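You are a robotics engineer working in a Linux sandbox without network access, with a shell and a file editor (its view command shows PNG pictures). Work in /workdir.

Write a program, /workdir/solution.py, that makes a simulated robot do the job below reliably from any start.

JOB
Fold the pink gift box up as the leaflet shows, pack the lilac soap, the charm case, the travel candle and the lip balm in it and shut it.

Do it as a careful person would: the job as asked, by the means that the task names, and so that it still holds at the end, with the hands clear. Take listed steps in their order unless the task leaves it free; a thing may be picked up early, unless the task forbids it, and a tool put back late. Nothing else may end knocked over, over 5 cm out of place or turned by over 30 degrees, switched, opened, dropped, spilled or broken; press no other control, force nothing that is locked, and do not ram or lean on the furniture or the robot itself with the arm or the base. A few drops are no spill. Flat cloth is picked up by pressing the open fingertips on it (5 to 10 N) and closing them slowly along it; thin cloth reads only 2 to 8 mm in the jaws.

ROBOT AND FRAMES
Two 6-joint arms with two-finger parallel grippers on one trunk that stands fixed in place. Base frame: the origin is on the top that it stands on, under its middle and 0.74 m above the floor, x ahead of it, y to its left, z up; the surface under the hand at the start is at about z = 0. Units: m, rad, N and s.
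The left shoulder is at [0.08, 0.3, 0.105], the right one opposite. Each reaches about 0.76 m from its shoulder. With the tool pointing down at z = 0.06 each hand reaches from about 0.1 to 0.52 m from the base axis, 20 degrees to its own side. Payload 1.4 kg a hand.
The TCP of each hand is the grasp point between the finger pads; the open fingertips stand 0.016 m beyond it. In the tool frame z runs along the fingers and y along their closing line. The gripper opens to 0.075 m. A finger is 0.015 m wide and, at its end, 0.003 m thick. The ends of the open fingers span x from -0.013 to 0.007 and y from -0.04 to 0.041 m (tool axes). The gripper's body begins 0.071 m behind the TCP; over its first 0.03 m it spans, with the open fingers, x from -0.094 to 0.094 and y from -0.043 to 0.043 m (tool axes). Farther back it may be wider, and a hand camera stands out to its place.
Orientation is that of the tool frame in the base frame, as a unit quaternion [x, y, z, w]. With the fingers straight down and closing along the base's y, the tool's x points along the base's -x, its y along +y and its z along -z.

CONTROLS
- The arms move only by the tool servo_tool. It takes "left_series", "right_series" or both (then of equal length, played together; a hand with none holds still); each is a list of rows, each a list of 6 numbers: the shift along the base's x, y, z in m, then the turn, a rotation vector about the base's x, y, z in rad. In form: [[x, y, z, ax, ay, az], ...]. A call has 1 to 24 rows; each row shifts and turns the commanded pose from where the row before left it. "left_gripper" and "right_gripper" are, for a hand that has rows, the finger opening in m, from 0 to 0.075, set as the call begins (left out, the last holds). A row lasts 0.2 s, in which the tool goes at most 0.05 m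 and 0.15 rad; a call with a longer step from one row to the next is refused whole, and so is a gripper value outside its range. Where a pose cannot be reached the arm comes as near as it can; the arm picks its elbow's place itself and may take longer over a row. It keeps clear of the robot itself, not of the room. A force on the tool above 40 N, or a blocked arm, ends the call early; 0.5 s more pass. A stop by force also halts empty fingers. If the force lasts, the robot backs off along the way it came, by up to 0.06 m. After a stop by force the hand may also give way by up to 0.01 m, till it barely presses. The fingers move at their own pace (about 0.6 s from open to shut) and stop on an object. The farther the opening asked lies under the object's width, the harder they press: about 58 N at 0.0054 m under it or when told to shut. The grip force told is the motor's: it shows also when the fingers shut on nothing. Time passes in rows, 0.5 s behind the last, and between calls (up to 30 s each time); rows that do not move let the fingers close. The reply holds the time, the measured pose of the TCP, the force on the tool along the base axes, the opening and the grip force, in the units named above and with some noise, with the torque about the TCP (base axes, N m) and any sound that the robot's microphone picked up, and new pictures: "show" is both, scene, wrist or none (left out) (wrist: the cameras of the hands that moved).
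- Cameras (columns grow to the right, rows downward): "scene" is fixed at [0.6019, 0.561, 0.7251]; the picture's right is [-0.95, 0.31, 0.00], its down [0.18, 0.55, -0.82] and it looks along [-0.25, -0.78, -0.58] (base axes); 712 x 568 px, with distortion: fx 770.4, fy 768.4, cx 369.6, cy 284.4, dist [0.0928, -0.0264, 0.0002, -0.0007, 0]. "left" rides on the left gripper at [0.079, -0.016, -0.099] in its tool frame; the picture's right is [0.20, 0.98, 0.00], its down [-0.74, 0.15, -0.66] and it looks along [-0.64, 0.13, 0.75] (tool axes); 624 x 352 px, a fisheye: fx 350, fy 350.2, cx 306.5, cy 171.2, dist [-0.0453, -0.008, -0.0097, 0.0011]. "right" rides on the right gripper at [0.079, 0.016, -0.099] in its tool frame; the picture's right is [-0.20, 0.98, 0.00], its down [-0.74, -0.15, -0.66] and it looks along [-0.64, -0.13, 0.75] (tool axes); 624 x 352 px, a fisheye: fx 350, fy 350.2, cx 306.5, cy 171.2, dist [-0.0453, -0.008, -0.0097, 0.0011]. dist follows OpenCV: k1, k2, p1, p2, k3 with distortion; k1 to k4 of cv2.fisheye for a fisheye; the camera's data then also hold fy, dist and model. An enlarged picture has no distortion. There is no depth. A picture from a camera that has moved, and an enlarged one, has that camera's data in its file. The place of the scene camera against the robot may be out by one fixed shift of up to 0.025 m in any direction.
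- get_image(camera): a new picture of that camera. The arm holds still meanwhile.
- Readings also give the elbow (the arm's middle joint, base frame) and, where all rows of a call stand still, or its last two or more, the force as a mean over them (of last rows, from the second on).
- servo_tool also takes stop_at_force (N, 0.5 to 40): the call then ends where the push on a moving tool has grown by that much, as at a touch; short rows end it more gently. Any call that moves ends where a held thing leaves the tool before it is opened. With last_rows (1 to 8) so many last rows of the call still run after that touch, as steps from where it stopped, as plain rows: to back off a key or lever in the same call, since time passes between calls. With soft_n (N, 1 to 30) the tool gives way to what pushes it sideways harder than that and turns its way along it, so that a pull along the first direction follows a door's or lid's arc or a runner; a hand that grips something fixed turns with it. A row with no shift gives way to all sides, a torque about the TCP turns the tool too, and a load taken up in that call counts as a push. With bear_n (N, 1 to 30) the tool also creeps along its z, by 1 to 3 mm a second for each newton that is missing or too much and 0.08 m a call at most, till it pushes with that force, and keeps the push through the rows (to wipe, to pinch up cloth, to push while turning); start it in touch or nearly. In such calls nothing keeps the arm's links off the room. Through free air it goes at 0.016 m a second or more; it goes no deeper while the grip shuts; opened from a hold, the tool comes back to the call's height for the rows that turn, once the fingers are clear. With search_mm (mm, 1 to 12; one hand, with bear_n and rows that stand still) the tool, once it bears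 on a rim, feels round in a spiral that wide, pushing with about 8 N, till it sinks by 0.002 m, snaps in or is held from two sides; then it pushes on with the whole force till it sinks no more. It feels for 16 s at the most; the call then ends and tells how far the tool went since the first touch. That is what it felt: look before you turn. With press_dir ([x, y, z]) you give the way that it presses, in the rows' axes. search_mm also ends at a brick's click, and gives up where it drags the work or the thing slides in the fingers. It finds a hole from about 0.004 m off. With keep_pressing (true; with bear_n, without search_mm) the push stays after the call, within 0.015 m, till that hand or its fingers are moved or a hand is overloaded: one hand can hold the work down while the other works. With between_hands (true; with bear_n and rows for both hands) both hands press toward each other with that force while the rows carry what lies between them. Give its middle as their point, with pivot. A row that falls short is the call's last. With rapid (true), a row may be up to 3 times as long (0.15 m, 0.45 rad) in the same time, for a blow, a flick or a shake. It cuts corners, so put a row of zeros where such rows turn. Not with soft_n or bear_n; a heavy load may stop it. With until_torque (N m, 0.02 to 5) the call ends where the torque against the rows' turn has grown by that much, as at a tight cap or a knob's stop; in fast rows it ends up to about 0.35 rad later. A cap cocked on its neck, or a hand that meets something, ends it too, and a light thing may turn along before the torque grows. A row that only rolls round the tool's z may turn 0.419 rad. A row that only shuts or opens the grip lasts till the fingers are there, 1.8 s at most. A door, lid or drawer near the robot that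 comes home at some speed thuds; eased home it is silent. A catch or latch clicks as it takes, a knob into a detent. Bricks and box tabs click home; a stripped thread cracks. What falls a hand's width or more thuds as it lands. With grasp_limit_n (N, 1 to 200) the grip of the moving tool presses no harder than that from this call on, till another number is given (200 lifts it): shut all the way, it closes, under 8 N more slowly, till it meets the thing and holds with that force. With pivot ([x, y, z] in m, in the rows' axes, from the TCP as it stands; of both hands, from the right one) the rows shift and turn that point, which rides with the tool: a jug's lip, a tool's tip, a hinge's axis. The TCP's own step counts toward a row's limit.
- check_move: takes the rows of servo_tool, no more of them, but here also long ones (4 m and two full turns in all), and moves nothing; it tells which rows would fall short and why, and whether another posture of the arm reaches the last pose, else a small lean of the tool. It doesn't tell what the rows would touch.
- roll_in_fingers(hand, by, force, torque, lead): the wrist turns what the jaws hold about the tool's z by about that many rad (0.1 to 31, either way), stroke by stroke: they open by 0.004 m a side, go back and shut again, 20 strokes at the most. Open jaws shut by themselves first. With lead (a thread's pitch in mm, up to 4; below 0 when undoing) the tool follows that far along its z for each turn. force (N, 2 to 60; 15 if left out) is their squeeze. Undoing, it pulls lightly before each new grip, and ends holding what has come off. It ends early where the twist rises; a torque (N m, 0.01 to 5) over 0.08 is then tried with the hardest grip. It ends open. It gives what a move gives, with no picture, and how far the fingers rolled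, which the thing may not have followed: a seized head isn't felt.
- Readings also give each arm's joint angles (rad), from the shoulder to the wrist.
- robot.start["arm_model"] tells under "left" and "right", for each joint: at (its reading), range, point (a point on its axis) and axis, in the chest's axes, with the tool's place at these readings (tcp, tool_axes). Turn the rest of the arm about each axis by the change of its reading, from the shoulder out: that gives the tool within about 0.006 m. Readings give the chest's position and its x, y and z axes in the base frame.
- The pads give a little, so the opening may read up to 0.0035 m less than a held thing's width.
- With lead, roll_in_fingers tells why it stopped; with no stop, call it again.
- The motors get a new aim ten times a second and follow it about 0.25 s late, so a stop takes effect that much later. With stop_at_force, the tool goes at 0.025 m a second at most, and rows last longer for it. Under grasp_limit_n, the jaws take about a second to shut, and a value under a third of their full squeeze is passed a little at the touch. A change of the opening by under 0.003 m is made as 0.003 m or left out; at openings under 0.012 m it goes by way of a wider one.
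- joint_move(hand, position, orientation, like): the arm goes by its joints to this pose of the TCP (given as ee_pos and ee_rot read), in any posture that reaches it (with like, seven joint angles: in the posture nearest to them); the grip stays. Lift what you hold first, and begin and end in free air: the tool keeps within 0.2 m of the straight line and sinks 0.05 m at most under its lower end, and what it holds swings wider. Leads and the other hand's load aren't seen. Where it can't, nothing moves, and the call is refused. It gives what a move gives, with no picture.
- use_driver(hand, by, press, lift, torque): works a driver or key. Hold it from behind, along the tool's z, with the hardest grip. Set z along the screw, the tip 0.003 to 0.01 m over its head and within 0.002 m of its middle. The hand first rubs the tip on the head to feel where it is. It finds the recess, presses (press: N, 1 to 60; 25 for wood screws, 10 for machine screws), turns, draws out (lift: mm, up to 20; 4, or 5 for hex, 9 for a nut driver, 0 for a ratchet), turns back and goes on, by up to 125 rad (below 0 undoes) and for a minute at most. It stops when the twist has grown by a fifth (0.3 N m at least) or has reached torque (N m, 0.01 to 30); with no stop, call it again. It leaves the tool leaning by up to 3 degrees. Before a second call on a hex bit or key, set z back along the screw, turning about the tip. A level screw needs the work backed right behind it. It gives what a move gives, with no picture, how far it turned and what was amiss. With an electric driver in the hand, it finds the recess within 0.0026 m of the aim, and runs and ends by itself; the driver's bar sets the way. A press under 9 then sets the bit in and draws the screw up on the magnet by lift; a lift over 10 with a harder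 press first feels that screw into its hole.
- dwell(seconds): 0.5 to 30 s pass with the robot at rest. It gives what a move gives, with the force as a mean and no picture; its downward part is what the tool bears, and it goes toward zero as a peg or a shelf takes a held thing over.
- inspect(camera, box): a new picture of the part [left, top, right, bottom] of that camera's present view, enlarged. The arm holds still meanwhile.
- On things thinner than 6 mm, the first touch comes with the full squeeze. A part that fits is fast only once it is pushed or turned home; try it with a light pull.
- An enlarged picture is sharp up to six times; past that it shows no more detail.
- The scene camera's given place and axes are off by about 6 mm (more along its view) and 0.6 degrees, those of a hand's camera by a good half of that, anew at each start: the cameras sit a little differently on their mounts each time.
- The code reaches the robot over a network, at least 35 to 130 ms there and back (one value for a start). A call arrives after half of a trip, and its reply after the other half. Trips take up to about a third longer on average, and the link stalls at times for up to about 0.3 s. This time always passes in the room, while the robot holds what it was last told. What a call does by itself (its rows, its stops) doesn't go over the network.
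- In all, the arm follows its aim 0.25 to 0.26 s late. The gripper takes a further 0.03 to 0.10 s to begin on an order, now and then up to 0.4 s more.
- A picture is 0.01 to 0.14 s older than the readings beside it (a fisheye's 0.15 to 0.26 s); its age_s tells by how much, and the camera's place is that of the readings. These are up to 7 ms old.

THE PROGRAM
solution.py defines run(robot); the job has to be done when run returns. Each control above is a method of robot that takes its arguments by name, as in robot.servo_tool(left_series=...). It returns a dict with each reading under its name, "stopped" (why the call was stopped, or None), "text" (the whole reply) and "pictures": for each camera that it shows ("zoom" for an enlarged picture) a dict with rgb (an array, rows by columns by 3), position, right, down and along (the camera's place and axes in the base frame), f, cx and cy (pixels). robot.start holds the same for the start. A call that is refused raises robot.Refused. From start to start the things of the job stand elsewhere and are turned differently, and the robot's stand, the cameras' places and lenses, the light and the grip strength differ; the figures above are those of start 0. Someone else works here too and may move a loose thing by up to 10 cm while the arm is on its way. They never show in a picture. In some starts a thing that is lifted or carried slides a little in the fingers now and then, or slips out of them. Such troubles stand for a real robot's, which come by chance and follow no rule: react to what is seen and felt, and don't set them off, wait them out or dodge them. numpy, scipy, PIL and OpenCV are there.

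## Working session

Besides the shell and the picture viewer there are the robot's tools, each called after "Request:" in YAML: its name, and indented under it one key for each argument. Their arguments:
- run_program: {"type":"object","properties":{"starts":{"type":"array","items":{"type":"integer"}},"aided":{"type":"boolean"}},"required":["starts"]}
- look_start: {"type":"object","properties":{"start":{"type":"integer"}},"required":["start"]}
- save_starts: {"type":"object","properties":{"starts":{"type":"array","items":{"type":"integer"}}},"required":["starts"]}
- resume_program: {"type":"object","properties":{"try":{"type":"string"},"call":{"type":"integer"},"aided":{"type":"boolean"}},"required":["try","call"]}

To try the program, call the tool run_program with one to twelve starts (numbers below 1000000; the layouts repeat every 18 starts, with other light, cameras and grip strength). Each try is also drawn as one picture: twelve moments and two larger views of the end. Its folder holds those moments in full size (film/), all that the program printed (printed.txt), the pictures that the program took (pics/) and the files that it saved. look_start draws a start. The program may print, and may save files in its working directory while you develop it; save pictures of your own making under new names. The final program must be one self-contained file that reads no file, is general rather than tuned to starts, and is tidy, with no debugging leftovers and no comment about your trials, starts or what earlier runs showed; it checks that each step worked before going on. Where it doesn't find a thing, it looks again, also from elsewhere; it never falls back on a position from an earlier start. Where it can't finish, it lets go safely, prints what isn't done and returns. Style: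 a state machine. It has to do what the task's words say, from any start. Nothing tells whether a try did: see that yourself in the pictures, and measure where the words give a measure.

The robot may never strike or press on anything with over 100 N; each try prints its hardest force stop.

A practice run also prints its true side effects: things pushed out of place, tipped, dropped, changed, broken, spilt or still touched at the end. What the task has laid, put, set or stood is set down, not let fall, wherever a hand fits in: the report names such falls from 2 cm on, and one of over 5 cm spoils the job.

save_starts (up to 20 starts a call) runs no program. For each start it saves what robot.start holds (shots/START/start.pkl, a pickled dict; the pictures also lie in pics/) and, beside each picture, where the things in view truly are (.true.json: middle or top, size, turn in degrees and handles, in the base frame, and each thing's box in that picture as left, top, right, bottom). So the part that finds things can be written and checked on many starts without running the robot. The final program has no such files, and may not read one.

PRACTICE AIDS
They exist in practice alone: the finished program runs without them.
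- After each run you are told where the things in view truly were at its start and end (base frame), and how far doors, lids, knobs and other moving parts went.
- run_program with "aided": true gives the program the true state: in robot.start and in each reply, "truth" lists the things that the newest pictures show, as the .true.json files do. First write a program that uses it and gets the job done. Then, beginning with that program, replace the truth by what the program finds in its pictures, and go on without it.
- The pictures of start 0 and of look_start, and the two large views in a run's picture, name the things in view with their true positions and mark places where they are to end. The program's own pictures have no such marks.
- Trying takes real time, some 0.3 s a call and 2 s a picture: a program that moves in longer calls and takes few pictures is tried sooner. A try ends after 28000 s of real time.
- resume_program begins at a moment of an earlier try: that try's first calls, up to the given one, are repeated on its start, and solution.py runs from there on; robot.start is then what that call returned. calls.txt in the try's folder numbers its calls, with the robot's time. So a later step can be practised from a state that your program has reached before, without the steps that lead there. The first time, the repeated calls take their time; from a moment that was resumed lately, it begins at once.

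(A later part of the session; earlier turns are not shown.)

View /workdir/tmp/m0.png

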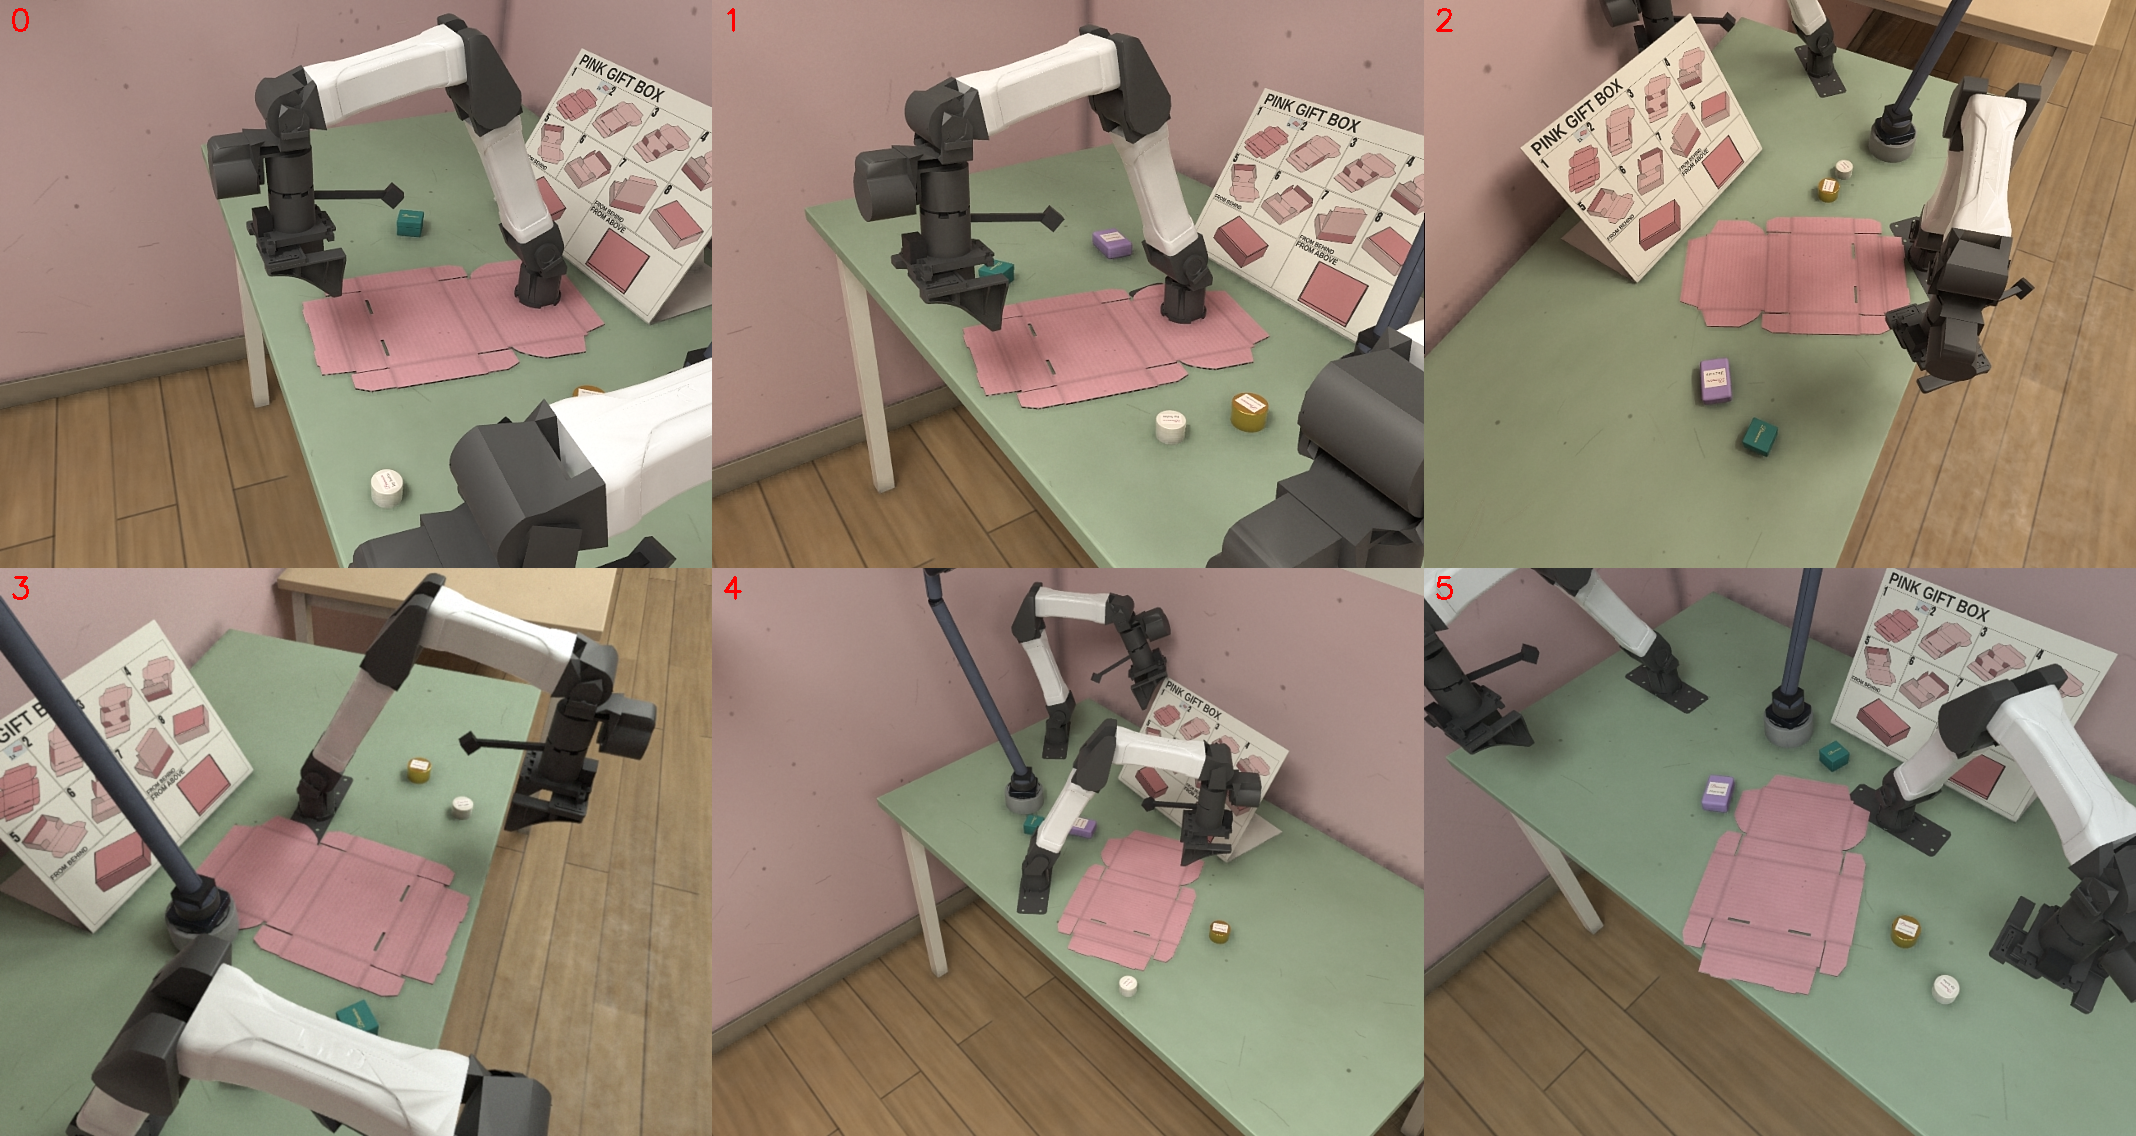

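View /workdir/tmp/m1.png

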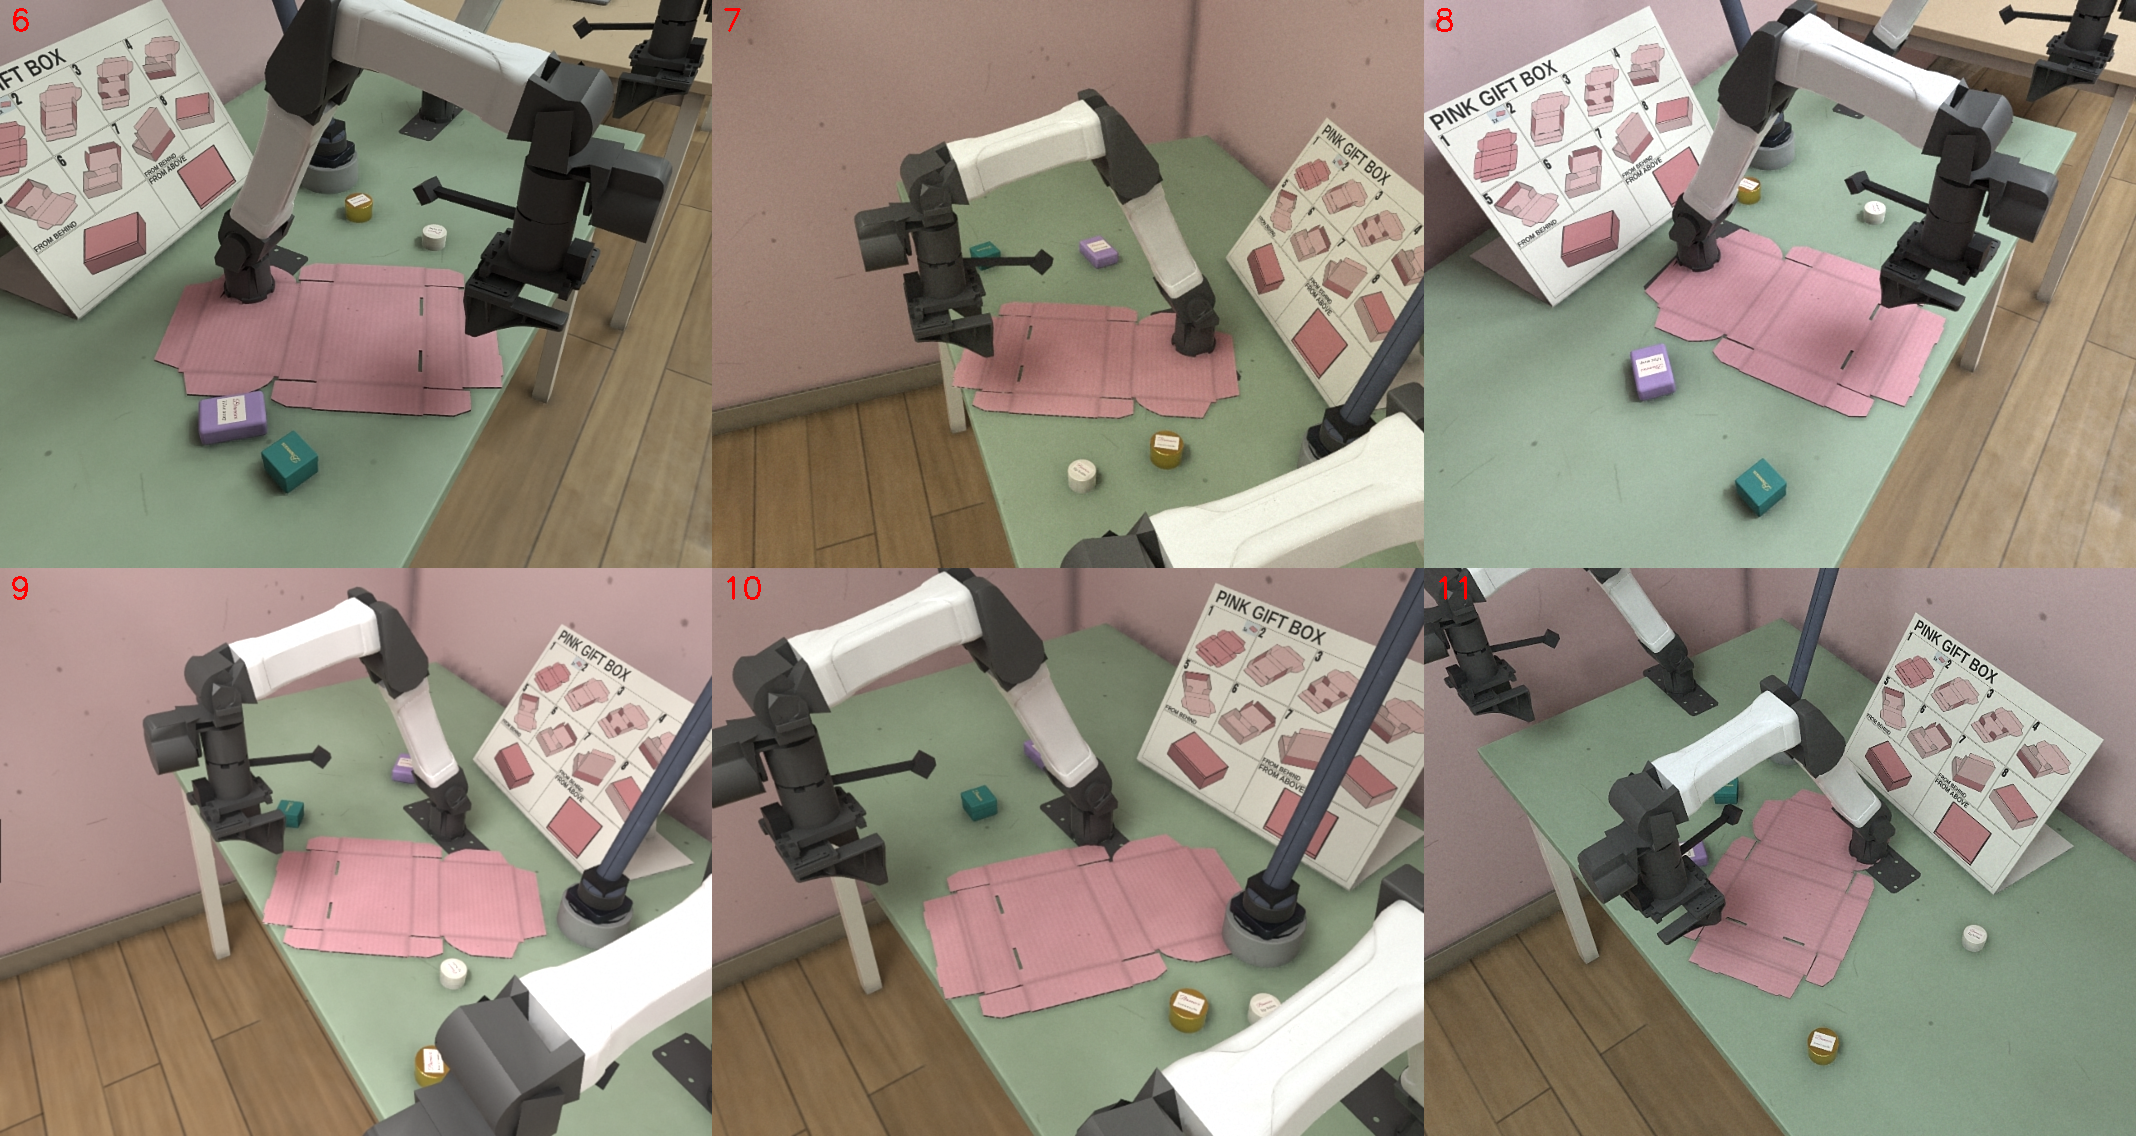

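View /workdir/tmp/m2.png

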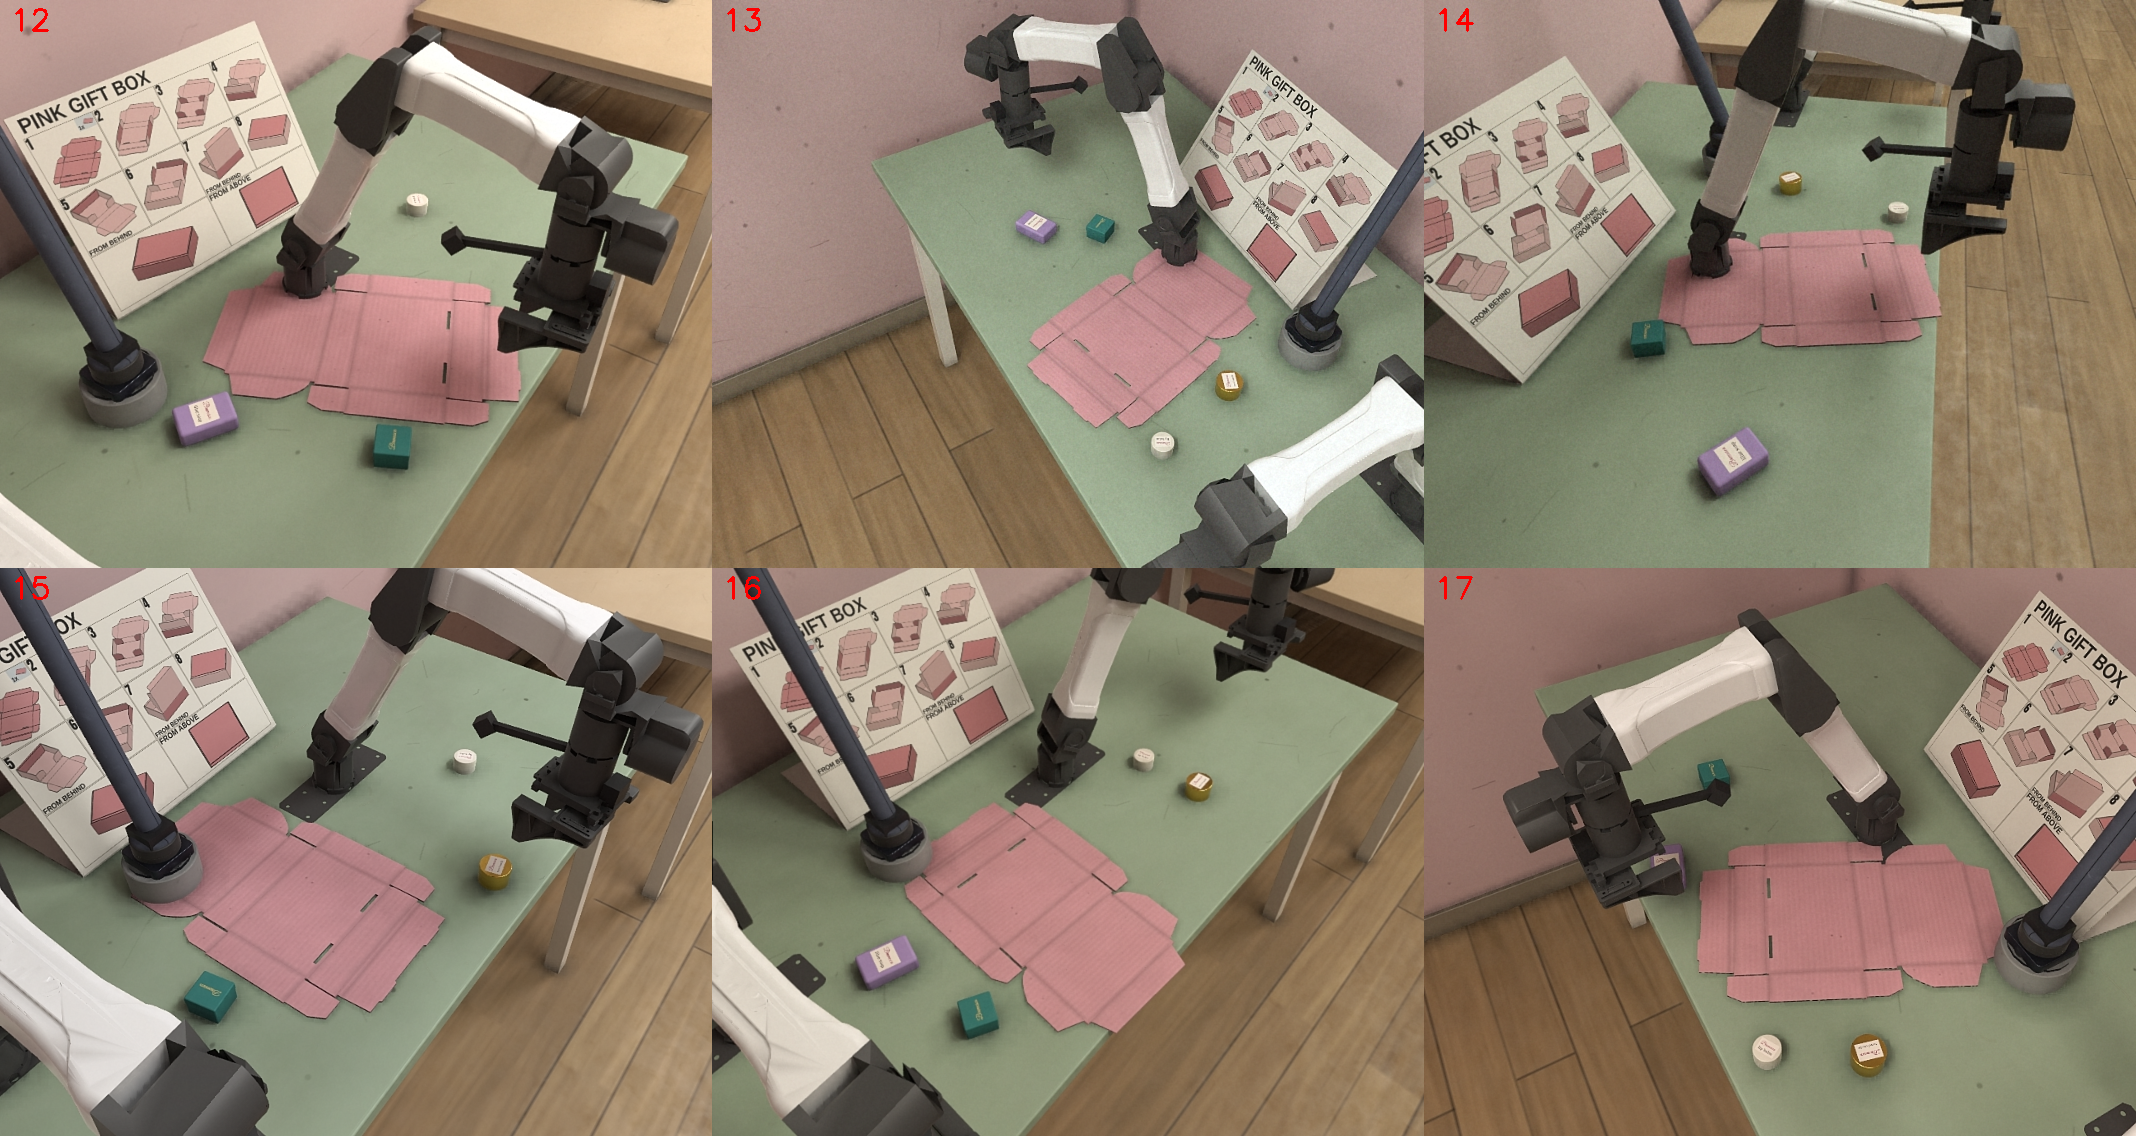

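```bash
cd /workdir; python3 -c "
import json,pickle
for i in range(18):
    T={}
    for c in ['scene','left','right']:
        for t in json.load(open(f'shots/{i}/pics/000_{c}.true.json'))['things']: T[t['name']]=t
    b=T['pink gift box']
    print(i,'box',b['centre'],b['yaw'],b['size'],'|',*[(n[:6],T[n]['centre'][:2]) if n in T else (n,None) for n in ['lilac soap','charm case','travel candle','lip balm']])
    print('    ',[n for n in T if not n.startswith('pink gift box')], [T[n]['size'] for n in ['lilac soap','charm case','travel candle','lip balm'] if n in T])
T={}
for c in ['scene','left','right']:
    for t in json.load(open(f'shots/9/pics/000_{c}.true.json'))['things']: T[t['name']]=t
for t in T.values(): print(t)
"
```

```text
0 box [0.261, -0.298, 0.002] 85.0 [0.183, 0.133, 0.003] | ('lilac ', [0.399, -0.546]) ('charm ', [0.178, -0.55]) ('travel', [0.12, -0.053]) ('lip ba', [0.407, -0.005])
     ['lilac soap', 'charm case', 'travel candle', 'lip balm'] [[0.048, 0.072, 0.026], [0.042, 0.042, 0.03], [0.044, 0.044, 0.028], [0.036, 0.036, 0.024]]
1 box [0.237, -0.318, 0.002] 75.0 [0.183, 0.133, 0.003] | ('lilac ', [0.024, -0.542]) ('charm ', [0.254, -0.546]) ('travel', [0.159, -0.056]) ('lip ba', [0.258, -0.087])
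     ['lilac soap', 'charm case', 'travel candle', 'lip balm'] [[0.048, 0.072, 0.026], [0.042, 0.042, 0.03], [0.044, 0.044, 0.028], [0.036, 0.036, 0.024]]
2 box [0.262, 0.269, 0.002] -110.0 [0.183, 0.133, 0.003] | ('lilac ', [0.514, 0.425]) ('charm ', [0.47, 0.541]) ('travel', [0.183, 0.087]) ('lip ba', [0.131, 0.042])
     ['lilac soap', 'charm case', 'travel candle', 'lip balm', 'leaflet'] [[0.048, 0.072, 0.026], [0.042, 0.042, 0.03], [0.044, 0.044, 0.028], [0.036, 0.036, 0.024]]
3 box [0.201, 0.117, 0.002] 85.0 [0.183, 0.133, 0.003] | ('lilac soap', None) ('charm ', [0.272, -0.081]) ('travel', [0.207, 0.445]) ('lip ba', [0.307, 0.373])
     ['charm case', 'travel candle', 'lip balm'] [[0.042, 0.042, 0.03], [0.044, 0.044, 0.028], [0.036, 0.036, 0.024]]
4 box [0.279, -0.375, 0.002] -18.0 [0.183, 0.133, 0.003] | ('lilac ', [0.154, -0.106]) ('charm ', [0.037, -0.109]) ('travel', [0.477, -0.445]) ('lip ba', [0.28, -0.601])
     ['lilac soap', 'charm case', 'travel candle', 'lip balm'] [[0.048, 0.072, 0.026], [0.042, 0.042, 0.03], [0.044, 0.044, 0.028], [0.036, 0.036, 0.024]]
5 box [0.322, 0.24, 0.002] 116.0 [0.183, 0.133, 0.003] | ('lilac ', [0.224, 0.012]) ('charm ', [0.014, 0.126]) ('travel', [0.253, 0.443]) ('lip ba', [0.296, 0.539])
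     ['lilac soap', 'charm case', 'travel candle', 'lip balm'] [[0.048, 0.072, 0.026], [0.042, 0.042, 0.03], [0.044, 0.044, 0.028], [0.036, 0.036, 0.024]]
6 box [0.252, -0.288, 0.002] 116.0 [0.183, 0.133, 0.003] | ('lilac ', [0.188, -0.497]) ('charm ', [0.279, -0.515]) ('travel', [0.1, -0.069]) ('lip ba', [0.236, -0.079])
     ['lilac soap', 'charm case', 'travel candle', 'lip balm'] [[0.048, 0.072, 0.026], [0.042, 0.042, 0.03], [0.044, 0.044, 0.028], [0.036, 0.036, 0.024]]
7 box [0.265, -0.342, 0.002] 66.0 [0.183, 0.133, 0.003] | ('lilac ', [0.115, -0.592]) ('charm ', [0.318, -0.644]) ('travel', [0.2, -0.096]) ('lip ba', [0.32, -0.092])
     ['lilac soap', 'charm case', 'travel candle', 'lip balm'] [[0.048, 0.072, 0.026], [0.042, 0.042, 0.03], [0.044, 0.044, 0.028], [0.036, 0.036, 0.024]]
8 box [0.298, -0.315, 0.002] 94.0 [0.183, 0.133, 0.003] | ('lilac ', [0.15, -0.521]) ('charm ', [0.367, -0.587]) ('travel', [0.04, -0.126]) ('lip ba', [0.256, -0.065])
     ['lilac soap', 'charm case', 'travel candle', 'lip balm'] [[0.048, 0.072, 0.026], [0.042, 0.042, 0.03], [0.044, 0.044, 0.028], [0.036, 0.036, 0.024]]
9 box [0.259, -0.22, 0.002] 57.0 [0.183, 0.133, 0.003] | ('lilac ', [0.025, -0.494]) ('charm ', [0.296, -0.456]) ('travel', [0.352, 0.101]) ('lip ba', [0.246, -0.009])
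     ['lilac soap', 'charm case', 'travel candle', 'lip balm'] [[0.048, 0.072, 0.026], [0.042, 0.042, 0.03], [0.044, 0.044, 0.028], [0.036, 0.036, 0.024]]
10 box [0.21, -0.174, 0.002] 74.0 [0.183, 0.133, 0.003] | ('lilac ', [0.015, -0.502]) ('charm ', [0.175, -0.439]) ('travel', [0.161, 0.044]) ('lip ba', [0.087, 0.093])
     ['lilac soap', 'charm case', 'travel candle', 'lip balm'] [[0.048, 0.072, 0.026], [0.042, 0.042, 0.03], [0.044, 0.044, 0.028], [0.036, 0.036, 0.024]]
11 box [0.256, 0.297, 0.002] 118.0 [0.183, 0.133, 0.003] | ('lilac ', [0.324, 0.118]) ('charm ', [0.175, 0.034]) ('travel', [0.37, 0.541]) ('lip ba', [0.063, 0.548])
     ['lilac soap', 'charm case', 'travel candle', 'lip balm'] [[0.048, 0.072, 0.026], [0.042, 0.042, 0.03], [0.044, 0.044, 0.028], [0.036, 0.036, 0.024]]
12 box [0.247, 0.28, 0.002] 116.0 [0.183, 0.133, 0.003] | ('lilac ', [0.115, 0.023]) ('charm ', [0.334, 0.114]) ('travel', [0.37, 0.557]) ('lip ba', [0.104, 0.553])
     ['lilac soap', 'charm case', 'travel candle', 'lip balm'] [[0.048, 0.072, 0.026], [0.042, 0.042, 0.03], [0.044, 0.044, 0.028], [0.036, 0.036, 0.024]]
13 box [0.268, -0.167, 0.002] 103.0 [0.183, 0.133, 0.003] | ('lilac ', [0.27, -0.5]) ('charm ', [0.163, -0.427]) ('travel', [0.173, 0.002]) ('lip ba', [0.331, 0.038])
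     ['lilac soap', 'charm case', 'travel candle', 'lip balm'] [[0.048, 0.072, 0.026], [0.042, 0.042, 0.03], [0.044, 0.044, 0.028], [0.036, 0.036, 0.024]]
14 box [0.262, -0.3, 0.002] 105.0 [0.183, 0.133, 0.003] | ('lilac ', [0.201, -0.644]) ('charm ', [0.029, -0.485]) ('travel', [0.14, -0.048]) ('lip ba', [0.35, -0.102])
     ['lilac soap', 'charm case', 'travel candle', 'lip balm'] [[0.048, 0.072, 0.026], [0.042, 0.042, 0.03], [0.044, 0.044, 0.028], [0.036, 0.036, 0.024]]
15 box [0.198, 0.074, 0.002] 91.0 [0.183, 0.133, 0.003] | ('lilac ', [0.235, -0.197]) ('charm ', [0.198, -0.108]) ('travel', [0.369, 0.265]) ('lip ba', [0.21, 0.448])
     ['lilac soap', 'charm case', 'travel candle', 'lip balm'] [[0.048, 0.072, 0.026], [0.042, 0.042, 0.03], [0.044, 0.044, 0.028], [0.036, 0.036, 0.024]]
16 box [0.178, 0.081, 0.002] -94.0 [0.183, 0.133, 0.003] | ('lilac ', [0.14, -0.135]) ('charm ', [0.292, -0.111]) ('travel', [0.274, 0.423]) ('lip ba', [0.162, 0.417])
     ['lilac soap', 'charm case', 'travel candle', 'lip balm'] [[0.048, 0.072, 0.026], [0.042, 0.042, 0.03], [0.044, 0.044, 0.028], [0.036, 0.036, 0.024]]
17 box [0.227, -0.205, 0.002] 65.0 [0.183, 0.133, 0.003] | ('lilac ', [0.377, -0.372]) ('charm ', [0.239, -0.512]) ('travel', [0.271, 0.016]) ('lip ba', [0.378, -0.047])
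     ['lilac soap', 'charm case', 'travel candle', 'lip balm'] [[0.048, 0.072, 0.026], [0.042, 0.042, 0.03], [0.044, 0.044, 0.028], [0.036, 0.036, 0.024]]
{'name': 'pink gift box', 'centre': [0.259, -0.22, 0.002], 'size': [0.183, 0.133, 0.003], 'yaw': 57.0, 'tilt': 0, 'foot_top_z': [0.0, 0.003], 'box': [157, -183, 600, 30]}
{'name': 'lilac soap', 'centre': [0.025, -0.494, 0.013], 'size': [0.048, 0.072, 0.026], 'yaw': -44.0, 'tilt': 0, 'foot_top_z': [0.0, 0.026]}
{'name': 'pink gift box inside', 'top': [0.258, -0.219, 0.003], 'size': [0.156, 0.096], 'yaw': 57.0}
{'name': 'charm case', 'centre': [0.296, -0.456, 0.015], 'size': [0.042, 0.042, 0.03], 'yaw': 51.0, 'tilt': 0, 'foot_top_z': [0.0, 0.03], 'box': [-6, -60, 92, 59]}
{'name': 'travel candle', 'centre': [0.352, 0.101, 0.014], 'size': [0.044, 0.044, 0.028], 'yaw': -120.0, 'tilt': 0, 'foot_top_z': [0.0, 0.028], 'box': [639, 9, 643, 18]}
{'name': 'lip balm', 'centre': [0.246, -0.009, 0.012], 'size': [0.036, 0.036, 0.024], 'yaw': -90.0, 'tilt': 0, 'foot_top_z': [0.0, 0.024]}
{'name': 'pink gift box inner wall', 'centre': [0.374, -0.295, 0.002], 'handles': [[0.385, -0.303, 0.002]], 'moves': 'turns', 'axis': [-0.55, -0.83, 0.0], 'pivot': [0.356, -0.284, 0.002], 'now': 0.0, 'shut_open': [90.0, 0.0], 'box': [142, -57, 421, 93]}
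{'name': 'pink gift box wall top', 'centre': [0.354, -0.282, 0.002], 'moves': 'turns', 'axis': [-0.55, -0.83, 0.0], 'pivot': [0.351, -0.28, 0.002], 'now': -0.0, 'shut_open': [90.0, 0.0], 'box': [147, -65, 422, 46]}
{'name': 'pink gift box front wall', 'centre': [0.333, -0.268, 0.002], 'moves': 'turns', 'axis': [-0.55, -0.83, 0.0], 'pivot': [0.315, -0.256, 0.002], 'now': -0.0, 'shut_open': [90.0, 0.0], 'box': [140, -118, 463, 43]}
{'name': 'pink gift box right front ear', 'centre': [0.397, -0.175, 0.002], 'handles': [[0.412, -0.19, 0.002]], 'moves': 'turns', 'axis': [-0.55, -0.83, 0.0], 'pivot': [0.375, -0.159, 0.002], 'now': -0.0, 'shut_open': [90.0, 0.0], 'box': [413, -24, 508, 72]}
{'name': 'pink gift box left front ear', 'centre': [0.272, -0.364, 0.002], 'handles': [[0.295, -0.368, 0.002]], 'moves': 'turns', 'axis': [-0.55, -0.83, 0.0], 'pivot': [0.249, -0.349, 0.002], 'now': -0.0, 'shut_open': [90.0, 0.0], 'box': [93, -142, 195, -30]}
{'name': 'pink gift box right side', 'centre': [0.322, -0.125, 0.002], 'moves': 'turns', 'axis': [0.83, -0.55, 0.0], 'pivot': [0.31, -0.143, 0.002], 'now': 0.0, 'shut_open': [90.0, 0.0], 'box': [401, -172, 619, 54]}
{'name': 'pink gift box left side', 'centre': [0.197, -0.314, 0.002], 'moves': 'turns', 'axis': [-0.83, 0.55, 0.0], 'pivot': [0.209, -0.296, 0.002], 'now': 0.0, 'shut_open': [90.0, 0.0], 'box': [110, -184, 229, -97]}
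{'name': 'pink gift box back wall', 'centre': [0.186, -0.171, 0.002], 'moves': 'turns', 'axis': [0.55, 0.83, 0.0], 'pivot': [0.204, -0.183, 0.002], 'now': -0.0, 'shut_open': [90.0, 0.0], 'box': [497, -150, 528, -129]}
{'name': 'pink gift box right back ear', 'centre': [0.248, -0.077, 0.002], 'handles': [[0.231, -0.071, 0.002]], 'moves': 'turns', 'axis': [0.55, 0.83, 0.0], 'pivot': [0.269, -0.09, 0.002], 'now': 0.0, 'shut_open': [90.0, 0.0], 'box': [505, -146, 587, -76]}
{'name': 'pink gift box left back ear', 'centre': [0.124, -0.266, 0.002], 'handles': [[0.114, -0.248, 0.002]], 'moves': 'turns', 'axis': [0.55, 0.83, 0.0], 'pivot': [0.144, -0.28, 0.002], 'now': 0.0, 'shut_open': [90.0, 0.0]}
```

```bash
cd /workdir; cat > solution.py <<'EOF'
import numpy as np
from PIL import Image
def run(robot):
    boxes=[[0,20,330,320],[30,90,130,200],[95,70,185,170],[150,45,240,145],[200,25,290,125],[55,165,150,255],[120,135,210,230],[180,105,265,200],[230,85,310,175],[85,200,220,310],[200,160,320,250],[190,250,540,440]]
    for i,b in enumerate(boxes):
        r=robot.inspect(camera='scene',box=b)
        p=r['pictures']['zoom']
        print({k:(v if k!='rgb' else v.shape) for k,v in p.items()})
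        Image.fromarray(p['rgb']).save(f'z{i}.png')
    print(r['text'])
    print(robot.start['truth'])
EOF
```

```text
(no output)
```

Request:
run_program:
  starts: [12]
  aided: true

```text
start 12: the program ran to its end; ended at 3 s after 12 calls; force stops 0; side effects: none; picture: runs/002_start12/film.png
truly, at the start (base frame, m): pink gift box middle [0.247, 0.28, 0.002], turned 116.0 degrees; lilac soap middle [0.115, 0.023, 0.013], turned -32.0 degrees; pink gift box inside top [0.245, 0.279, 0.003], turned 116.0 degrees; charm case middle [0.334, 0.114, 0.015], turned 118.0 degrees; travel candle middle [0.37, 0.557, 0.014], turned -149.0 degrees; lip balm middle [0.104, 0.553, 0.012], turned -48.0 degrees; pink gift box inner wall middle [0.37, 0.341, 0.002], turned to 0.0 degrees (shut 90.0, open 0.0); pink gift box wall top middle [0.348, 0.33, 0.002], turned to -0.0 degrees (shut 90.0, open 0.0); pink gift box front wall middle [0.326, 0.319, 0.002], turned to -0.0 degrees (shut 90.0, open 0.0); pink gift box left front ear middle [0.378, 0.219, 0.002], turned to -0.0 degrees (shut 90.0, open 0.0); pink gift box left side middle [0.297, 0.179, 0.002], turned to 0.0 degrees (shut 90.0, open 0.0); pink gift box right front ear middle [0.278, 0.421, 0.002], turned to -0.0 degrees (shut 90.0, open 0.0); pink gift box right side middle [0.197, 0.381, 0.002], turned to 0.0 degrees (shut 90.0, open 0.0); pink gift box back wall middle [0.168, 0.241, 0.002], turned to -0.0 degrees (shut 90.0, open 0.0); pink gift box left back ear middle [0.219, 0.14, 0.002], turned to 0.0 degrees (shut 90.0, open 0.0); pink gift box right back ear middle [0.118, 0.342, 0.002], turned to 0.0 degrees (shut 90.0, open 0.0)
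truly, at the end (base frame, m): pink gift box middle [0.247, 0.28, 0.002], turned 116.0 degrees; lilac soap middle [0.115, 0.023, 0.013], turned -32.0 degrees; pink gift box inside top [0.245, 0.279, 0.003], turned 116.0 degrees; charm case middle [0.334, 0.114, 0.015], turned 118.0 degrees; travel candle middle [0.37, 0.557, 0.014], turned -149.0 degrees; lip balm middle [0.104, 0.553, 0.012], turned -48.0 degrees; pink gift box inner wall middle [0.37, 0.341, 0.002], turned to 0.0 degrees (shut 90.0, open 0.0); pink gift box wall top middle [0.348, 0.33, 0.002], turned to -0.0 degrees (shut 90.0, open 0.0); pink gift box front wall middle [0.326, 0.319, 0.002], turned to -0.0 degrees (shut 90.0, open 0.0); pink gift box left front ear middle [0.378, 0.219, 0.002], turned to -0.0 degrees (shut 90.0, open 0.0); pink gift box left side middle [0.297, 0.179, 0.002], turned to 0.0 degrees (shut 90.0, open 0.0); pink gift box right front ear middle [0.278, 0.421, 0.002], turned to -0.0 degrees (shut 90.0, open 0.0); pink gift box right side middle [0.197, 0.381, 0.002], turned to 0.0 degrees (shut 90.0, open 0.0); pink gift box back wall middle [0.168, 0.241, 0.002], turned to -0.0 degrees (shut 90.0, open 0.0); pink gift box left back ear middle [0.219, 0.14, 0.002], turned to 0.0 degrees (shut 90.0, open 0.0); pink gift box right back ear middle [0.118, 0.342, 0.002], turned to 0.0 degrees (shut 90.0, open 0.0)
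truly, parts that move: pink gift box inner wall turns from 90 (shut) to 0 (open) degrees: 0 at the start, 0 to 0 on the way, 0 at the end; pink gift box wall top turns from 90 (shut) to 0 (open) degrees: -0 at the start, -0 to -0 on the way, -0 at the end; pink gift box front wall turns from 90 (shut) to 0 (open) degrees: -0 at the start, -0 to -0 on the way, -0 at the end; pink gift box left front ear turns from 90 (shut) to 0 (open) degrees: -0 at the start, -0 to -0 on the way, -0 at the end; pink gift box left side turns from 90 (shut) to 0 (open) degrees: 0 at the start, 0 to 0 on the way, 0 at the end; pink gift box right front ear turns from 90 (shut) to 0 (open) degrees: -0 at the start, -0 to -0 on the way, -0 at the end; pink gift box right side turns from 90 (shut) to 0 (open) degrees: 0 at the start, 0 to 0 on the way, 0 at the end; pink gift box back wall turns from 90 (shut) to 0 (open) degrees: -0 at the start, -0 to -0 on the way, -0 at the end
.156, 0.096], 'yaw': 116.0}, {'name': 'charm case', 'centre': [0.334, 0.114, 0.015], 'size': [0.042, 0.042, 0.03], 'yaw': 118.0, 'tilt': 0, 'foot_top_z': [0.0, 0.03]}, {'name': 'travel candle', 'centre': [0.37, 0.557, 0.014], 'size': [0.044, 0.044, 0.028], 'yaw': -149.0, 'tilt': 0, 'foot_top_z': [0.0, 0.028]}, {'name': 'lip balm', 'centre': [0.104, 0.553, 0.012], 'size': [0.036, 0.036, 0.024], 'yaw': -48.0, 'tilt': 0, 'foot_top_z': [0.0, 0.024]}, {'name': 'pink gift box inner wall', 'centre': [0.37, 0.341, 0.002], 'handles': [[0.382, 0.347, 0.002]], 'moves': 'turns', 'axis': [0.44, -0.9, 0.0], 'pivot': [0.351, 0.332, 0.002], 'now': 0.0, 'shut_open': [90.0, 0.0]}, {'name': 'pink gift box wall top', 'centre': [0.348, 0.33, 0.002], 'moves': 'turns', 'axis': [0.44, -0.9, 0.0], 'pivot': [0.345, 0.329, 0.002], 'now': -0.0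, 'shut_open': [90.0, 0.0]}, {'name': 'pink gift box front wall', 'centre': [0.326, 0.319, 0.002], 'moves': 'turns', 'axis': [0.44, -0.9, 0.0], 'pivot': [0.307, 0.31, 0.002], 'now': -0.0, 'shut_open': [90.0, 0.0]}, {'name': 'pink gift box left front ear', 'centre': [0.378, 0.219, 0.002], 'handles': [[0.393, 0.236, 0.002]], 'moves': 'turns', 'axis': [0.44, -0.9, 0.0], 'pivot': [0.354, 0.206, 0.002], 'now': -0.0, 'shut_open': [90.0, 0.0]}, {'name': 'pink gift box left side', 'centre': [0.297, 0.179, 0.002], 'moves': 'turns', 'axis': [-0.9, -0.44, 0.0], 'pivot': [0.288, 0.198, 0.002], 'now': 0.0, 'shut_open': [90.0, 0.0]}, {'name': 'pink gift box right front ear', 'centre': [0.278, 0.421, 0.002], 'handles': [[0.298, 0.427, 0.002]], 'moves': 'turns', 'axis': [0.44, -0.9, 0.0], 'pivot': [0.253, 0.41, 0.002], 'now': -0.0, 'shut_open': [90.0, 0.0]}, {'name': 'pink gift box right side', 'centre': [0.197, 0.381, 0.002], 'moves': 'turns', 'axis': [0.9, 0.44, 0.0], 'pivot': [0.206, 0.362, 0.002], 'now': 0.0, 'shut_open': [90.0, 0.0]}, {'name': 'pink gift box back wall', 'centre': [0.168, 0.241, 0.002], 'moves': 'turns', 'axis': [-0.44, 0.9, 0.0], 'pivot': [0.187, 0.251, 0.002], 'now': -0.0, 'shut_open': [90.0, 0.0]}, {'name': 'pink gift box left back ear', 'centre': [0.219, 0.14, 0.002], 'handles': [[0.199, 0.14, 0.002]], 'moves': 'turns', 'axis': [-0.44, 0.9, 0.0], 'pivot': [0.241, 0.15, 0.002], 'now': 0.0, 'shut_open': [90.0, 0.0]}, {'name': 'pink gift box right back ear', 'centre': [0.118, 0.342, 0.002], 'handles': [[0.104, 0.331, 0.002]], 'moves': 'turns', 'axis': [-0.44, 0.9, 0.0], 'pivot': [0.14, 0.354, 0.002], 'now': 0.0, 'shut_open': [90.0, 0.0]}]
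```

```bash
cd /workdir; ls -R runs | head -80; head -c 5000 runs/002_start12/printed.txt; cat runs/002_start12/calls.txt
```

```text
runs:
002_start12

runs/002_start12:
calls.txt
film
film.png
pics
printed.txt
solution.py
z0.png
z1.png
z10.png
z11.png
z2.png
z3.png
z4.png
z5.png
z6.png
z7.png
z8.png
z9.png

runs/002_start12/film:
00_0s.png
01_0s.png
02_0s.png
03_0s.png
04_0s.png
05_0s.png
06_3s.png
07_3s.png
08_3s.png
09_3s.png
10_3s.png
11_3s.png

runs/002_start12/pics:
000_left.json
000_left.png
000_right.json
000_right.png
000_scene.json
000_scene.png
001_zoom.json
001_zoom.png
002_zoom.json
002_zoom.png
003_zoom.json
003_zoom.png
004_zoom.json
004_zoom.png
005_zoom.json
005_zoom.png
006_zoom.json
006_zoom.png
007_zoom.json
007_zoom.png
008_zoom.json
008_zoom.png
009_zoom.json
009_zoom.png
010_zoom.json
010_zoom.png
011_zoom.json
011_zoom.png
012_zoom.json
012_zoom.png
{'position': array([ 0.6297, -0.3718,  0.8087]), 'right': array([0.8315, 0.5556, 0.    ]), 'down': array([ 0.3739, -0.5596, -0.7396]), 'along': array([-0.4109,  0.615 , -0.673 ]), 'f': 1475.8, 'cx': 696.7, 'cy': 502.6, 'age_s': 0.077, 'rgb': (571, 712, 3)}
{'position': array([ 0.6297, -0.3718,  0.8087]), 'right': array([0.8315, 0.5556, 0.    ]), 'down': array([ 0.3739, -0.5596, -0.7396]), 'along': array([-0.4109,  0.615 , -0.673 ]), 'f': 4033.9, 'cx': 1847.3, 'cy': 1006.2, 'age_s': 0.06, 'rgb': (571, 712, 3)}
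{'position': array([ 0.6297, -0.3718,  0.8087]), 'right': array([0.8315, 0.5556, 0.    ]), 'down': array([ 0.3739, -0.5596, -0.7396]), 'along': array([-0.4109,  0.615 , -0.673 ]), 'f': 4433.6, 'cx': 1660.0, 'cy': 1222.2, 'age_s': 0.052, 'rgb': (571, 712, 3)}
{'position': array([ 0.6297, -0.3718,  0.8087]), 'right': array([0.8315, 0.5556, 0.    ]), 'down': array([ 0.3739, -0.5596, -0.7396]), 'along': array([-0.4109,  0.615 , -0.673 ]), 'f': 4440.9, 'cx': 1351.5, 'cy': 1368.3, 'age_s': 0.101, 'rgb': (571, 712, 3)}
{'position': array([ 0.6297, -0.3718,  0.8087]), 'right': array([0.8315, 0.5556, 0.    ]), 'down': array([ 0.3739, -0.5596, -0.7396]), 'along': array([-0.4109,  0.615 , -0.673 ]), 'f': 4451.9, 'cx': 1069.0, 'cy': 1486.8, 'age_s': 0.084, 'rgb': (571, 712, 3)}
{'position': array([ 0.6297, -0.3718,  0.8087]), 'right': array([0.8315, 0.5556, 0.    ]), 'down': array([ 0.3739, -0.5596, -0.7396]), 'along': array([-0.4109,  0.615 , -0.673 ]), 'f': 4912.2, 'cx': 2037.2, 'cy': 756.2, 'age_s': 0.076, 'rgb': (571, 712, 3)}
{'position': array([ 0.6297, -0.3718,  0.8087]), 'right': array([0.8315, 0.5556, 0.    ]), 'down': array([ 0.3739, -0.5596, -0.7396]), 'along': array([-0.4109,  0.615 , -0.673 ]), 'f': 4644.5, 'cx': 1578.2, 'cy': 896.2, 'age_s': 0.059, 'rgb': (571, 712, 3)}
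{'position': array([ 0.6297, -0.3718,  0.8087]), 'right': array([0.8315, 0.5556, 0.    ]), 'down': array([ 0.3739, -0.5596, -0.7396]), 'along': array([-0.4109,  0.615 , -0.673 ]), 'f': 4648.5, 'cx': 1237.4, 'cy': 1077.9, 'age_s': 0.108, 'rgb': (571, 712, 3)}
{'position': array([ 0.6297, -0.3718,  0.8087]), 'right': array([0.8315, 0.5556, 0.    ]), 'down': array([ 0.3739, -0.5596, -0.7396]), 'along': array([-0.4109,  0.615 , -0.673 ]), 'f': 4912.2, 'cx': 987.1, 'cy': 1266.5, 'age_s': 0.091, 'rgb': (571, 712, 3)}
{'position': array([ 0.6297, -0.3718,  0.8087]), 'right': array([0.8315, 0.5556, 0.    ]), 'down': array([ 0.3739, -0.5596, -0.7396]), 'along': array([-0.4109,  0.615 , -0.673 ]), 'f': 4006.8, 'cx': 1473.8, 'cy': 437.8, 'age_s': 0.073, 'rgb': (571, 712, 3)}
{'position': array([ 0.6297, -0.3718,  0.8087]), 'right': array([0.8315, 0.5556, 0.    ]), 'down': array([ 0.3739, -0.5596, -0.7396]), 'along': array([-0.4109,  0.615 , -0.673 ]), 'f': 4599.1, 'cx': 1007.3, 'cy': 759.0, 'age_s': 0.066, 'rgb': (571, 712, 3)}
{'position': array([ 0.6297, -0.3718,  0.8087]), 'right': array([0.8315, 0.5556, 0.    ]), 'down': array([ 0.3739, -0.5596, -0.7396]), 'along': array([-0.4109,  0.615 , -0.673 ]), 'f': 1574.8, 'cx': 365.0, 'cy': 161.8, 'age_s': 0.048, 'rgb': (571, 712, 3)}
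2.04 times; it has an f, cx and cy of its own
[{'name': 'pink gift box', 'centre': [0.247, 0.28, 0.002], 'size': [0.183, 0.133, 0.003], 'yaw': 116.0, 'tilt': 0, 'foot_top_z': [0.0, 0.003]}, {'name': 'lilac soap', 'centre': [0.115, 0.023, 0.013], 'size': [0.048, 0.072, 0.026], 'yaw': -32.0, 'tilt': 0, 'foot_top_z': [0.0, 0.026]}, {'name': 'pink gift box inside', 'top': [0.245, 0.279, 0.003], 'size': [0.156, 0.096], 'yaw': 116.0}, {'name': 'charm case', 'centre': [0.334, 0.114, 0.015], 'size': [0.042, 0.042, 0.03], 'yaw': 118.0, 'tilt': 0, 'foot_top_z': [0.0, 0.03]}, {'name': 'travel candle', 'centre': [0.37, 0.557, 0.014], 'size': [0.044, 0.044, 0.028], 'yaw': -149.0, 'tilt': 0, 'foot_top_z': [0.0, 0.028]}, {'name': 'lip balm', 'centre': [0.104, 0.553, 0.012], 'size': [0.036, 0.036, 0.024], 'yaw': -48.0, 'tilt': 0, 'foot_top_z': [0.0, 0.024]}, {'name': 'pink gift box inner wall', 'centre': [0.37, 0.341, 0.002], 'handles': [[0.382, 0.347, 0.002]], 'moves': 'turns', 'axis': [0.44, -0.9, 0.0], 'pivot': [0.351, 0.332, 0.002], 'now': 0.0, 'shut_open': [90.0, 0.0]}, {'name': 'pink gift box wall top', 'centre': [0.348, 0.33, 0.002], 'moves': 'turns', 'axis': [0.44, -0.9, 0.0], 'pivot': [0.345, 0.329, 0.002], 'now': -0.0, 'shut_open': [90.0, 0.0]}, {'name': 'pink gift box front wall', 'centre': [0.326, 0.319, 0.002], 'moves': 'turns', 'axis': [0.44, -0.9, 0.0], 'pivot': [0.307, 0.31, 0.002], 'now': -0.0, 'shut_open': [90.0, 0.0]}, {'name': 'pink gift box left front ear', 'centre': [0.378, 0.219, 0.002], 'handles': [[0.393, 0.236, 0.002]], 'moves': 'turns', 'axis': [0.44, -0.9, 0.0], 'pivot': [0.354, 0.206, 0.002], 'now': -0.0, 'shut_open': [90.0, 0.0]}, {'name': 'pink gift box left side', 'centre': [0.297, 0.179, 0.002], 'moves': 'turns', 'axis': [-0.9, -0.44, 0.0], 'pivot': [0.288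, 0.198, 0.002], 'now': 0.0, 'shut_open': [90.0, 0.0]}, {'name': 'pink gift box right front ear', '1 0.1 s inspect
2 0.3 s inspect
3 0.6 s inspect
4 0.8 s inspect
5 1.1 s inspect
6 1.3 s inspect
7 1.6 s inspect
8 1.8 s inspect
9 2.1 s inspect
10 2.3 s inspect
11 2.6 s inspect
12 2.8 s inspect
```

```bash
cd /workdir; python3 -c "
import cv2,numpy as np
z=[cv2.imread(f'runs/002_start12/z{i}.png') for i in range(12)]
cv2.imwrite('tmp/l1.png',np.vstack([np.hstack(z[1:3]),np.hstack(z[3:5])]))
cv2.imwrite('tmp/l2.png',np.vstack([np.hstack(z[5:7]),np.hstack(z[7:9])]))
cv2.imwrite('tmp/l3.png',np.vstack([np.hstack(z[9:11]),np.hstack([z[0],z[11]])]))
"
```

```text
(no output)
```

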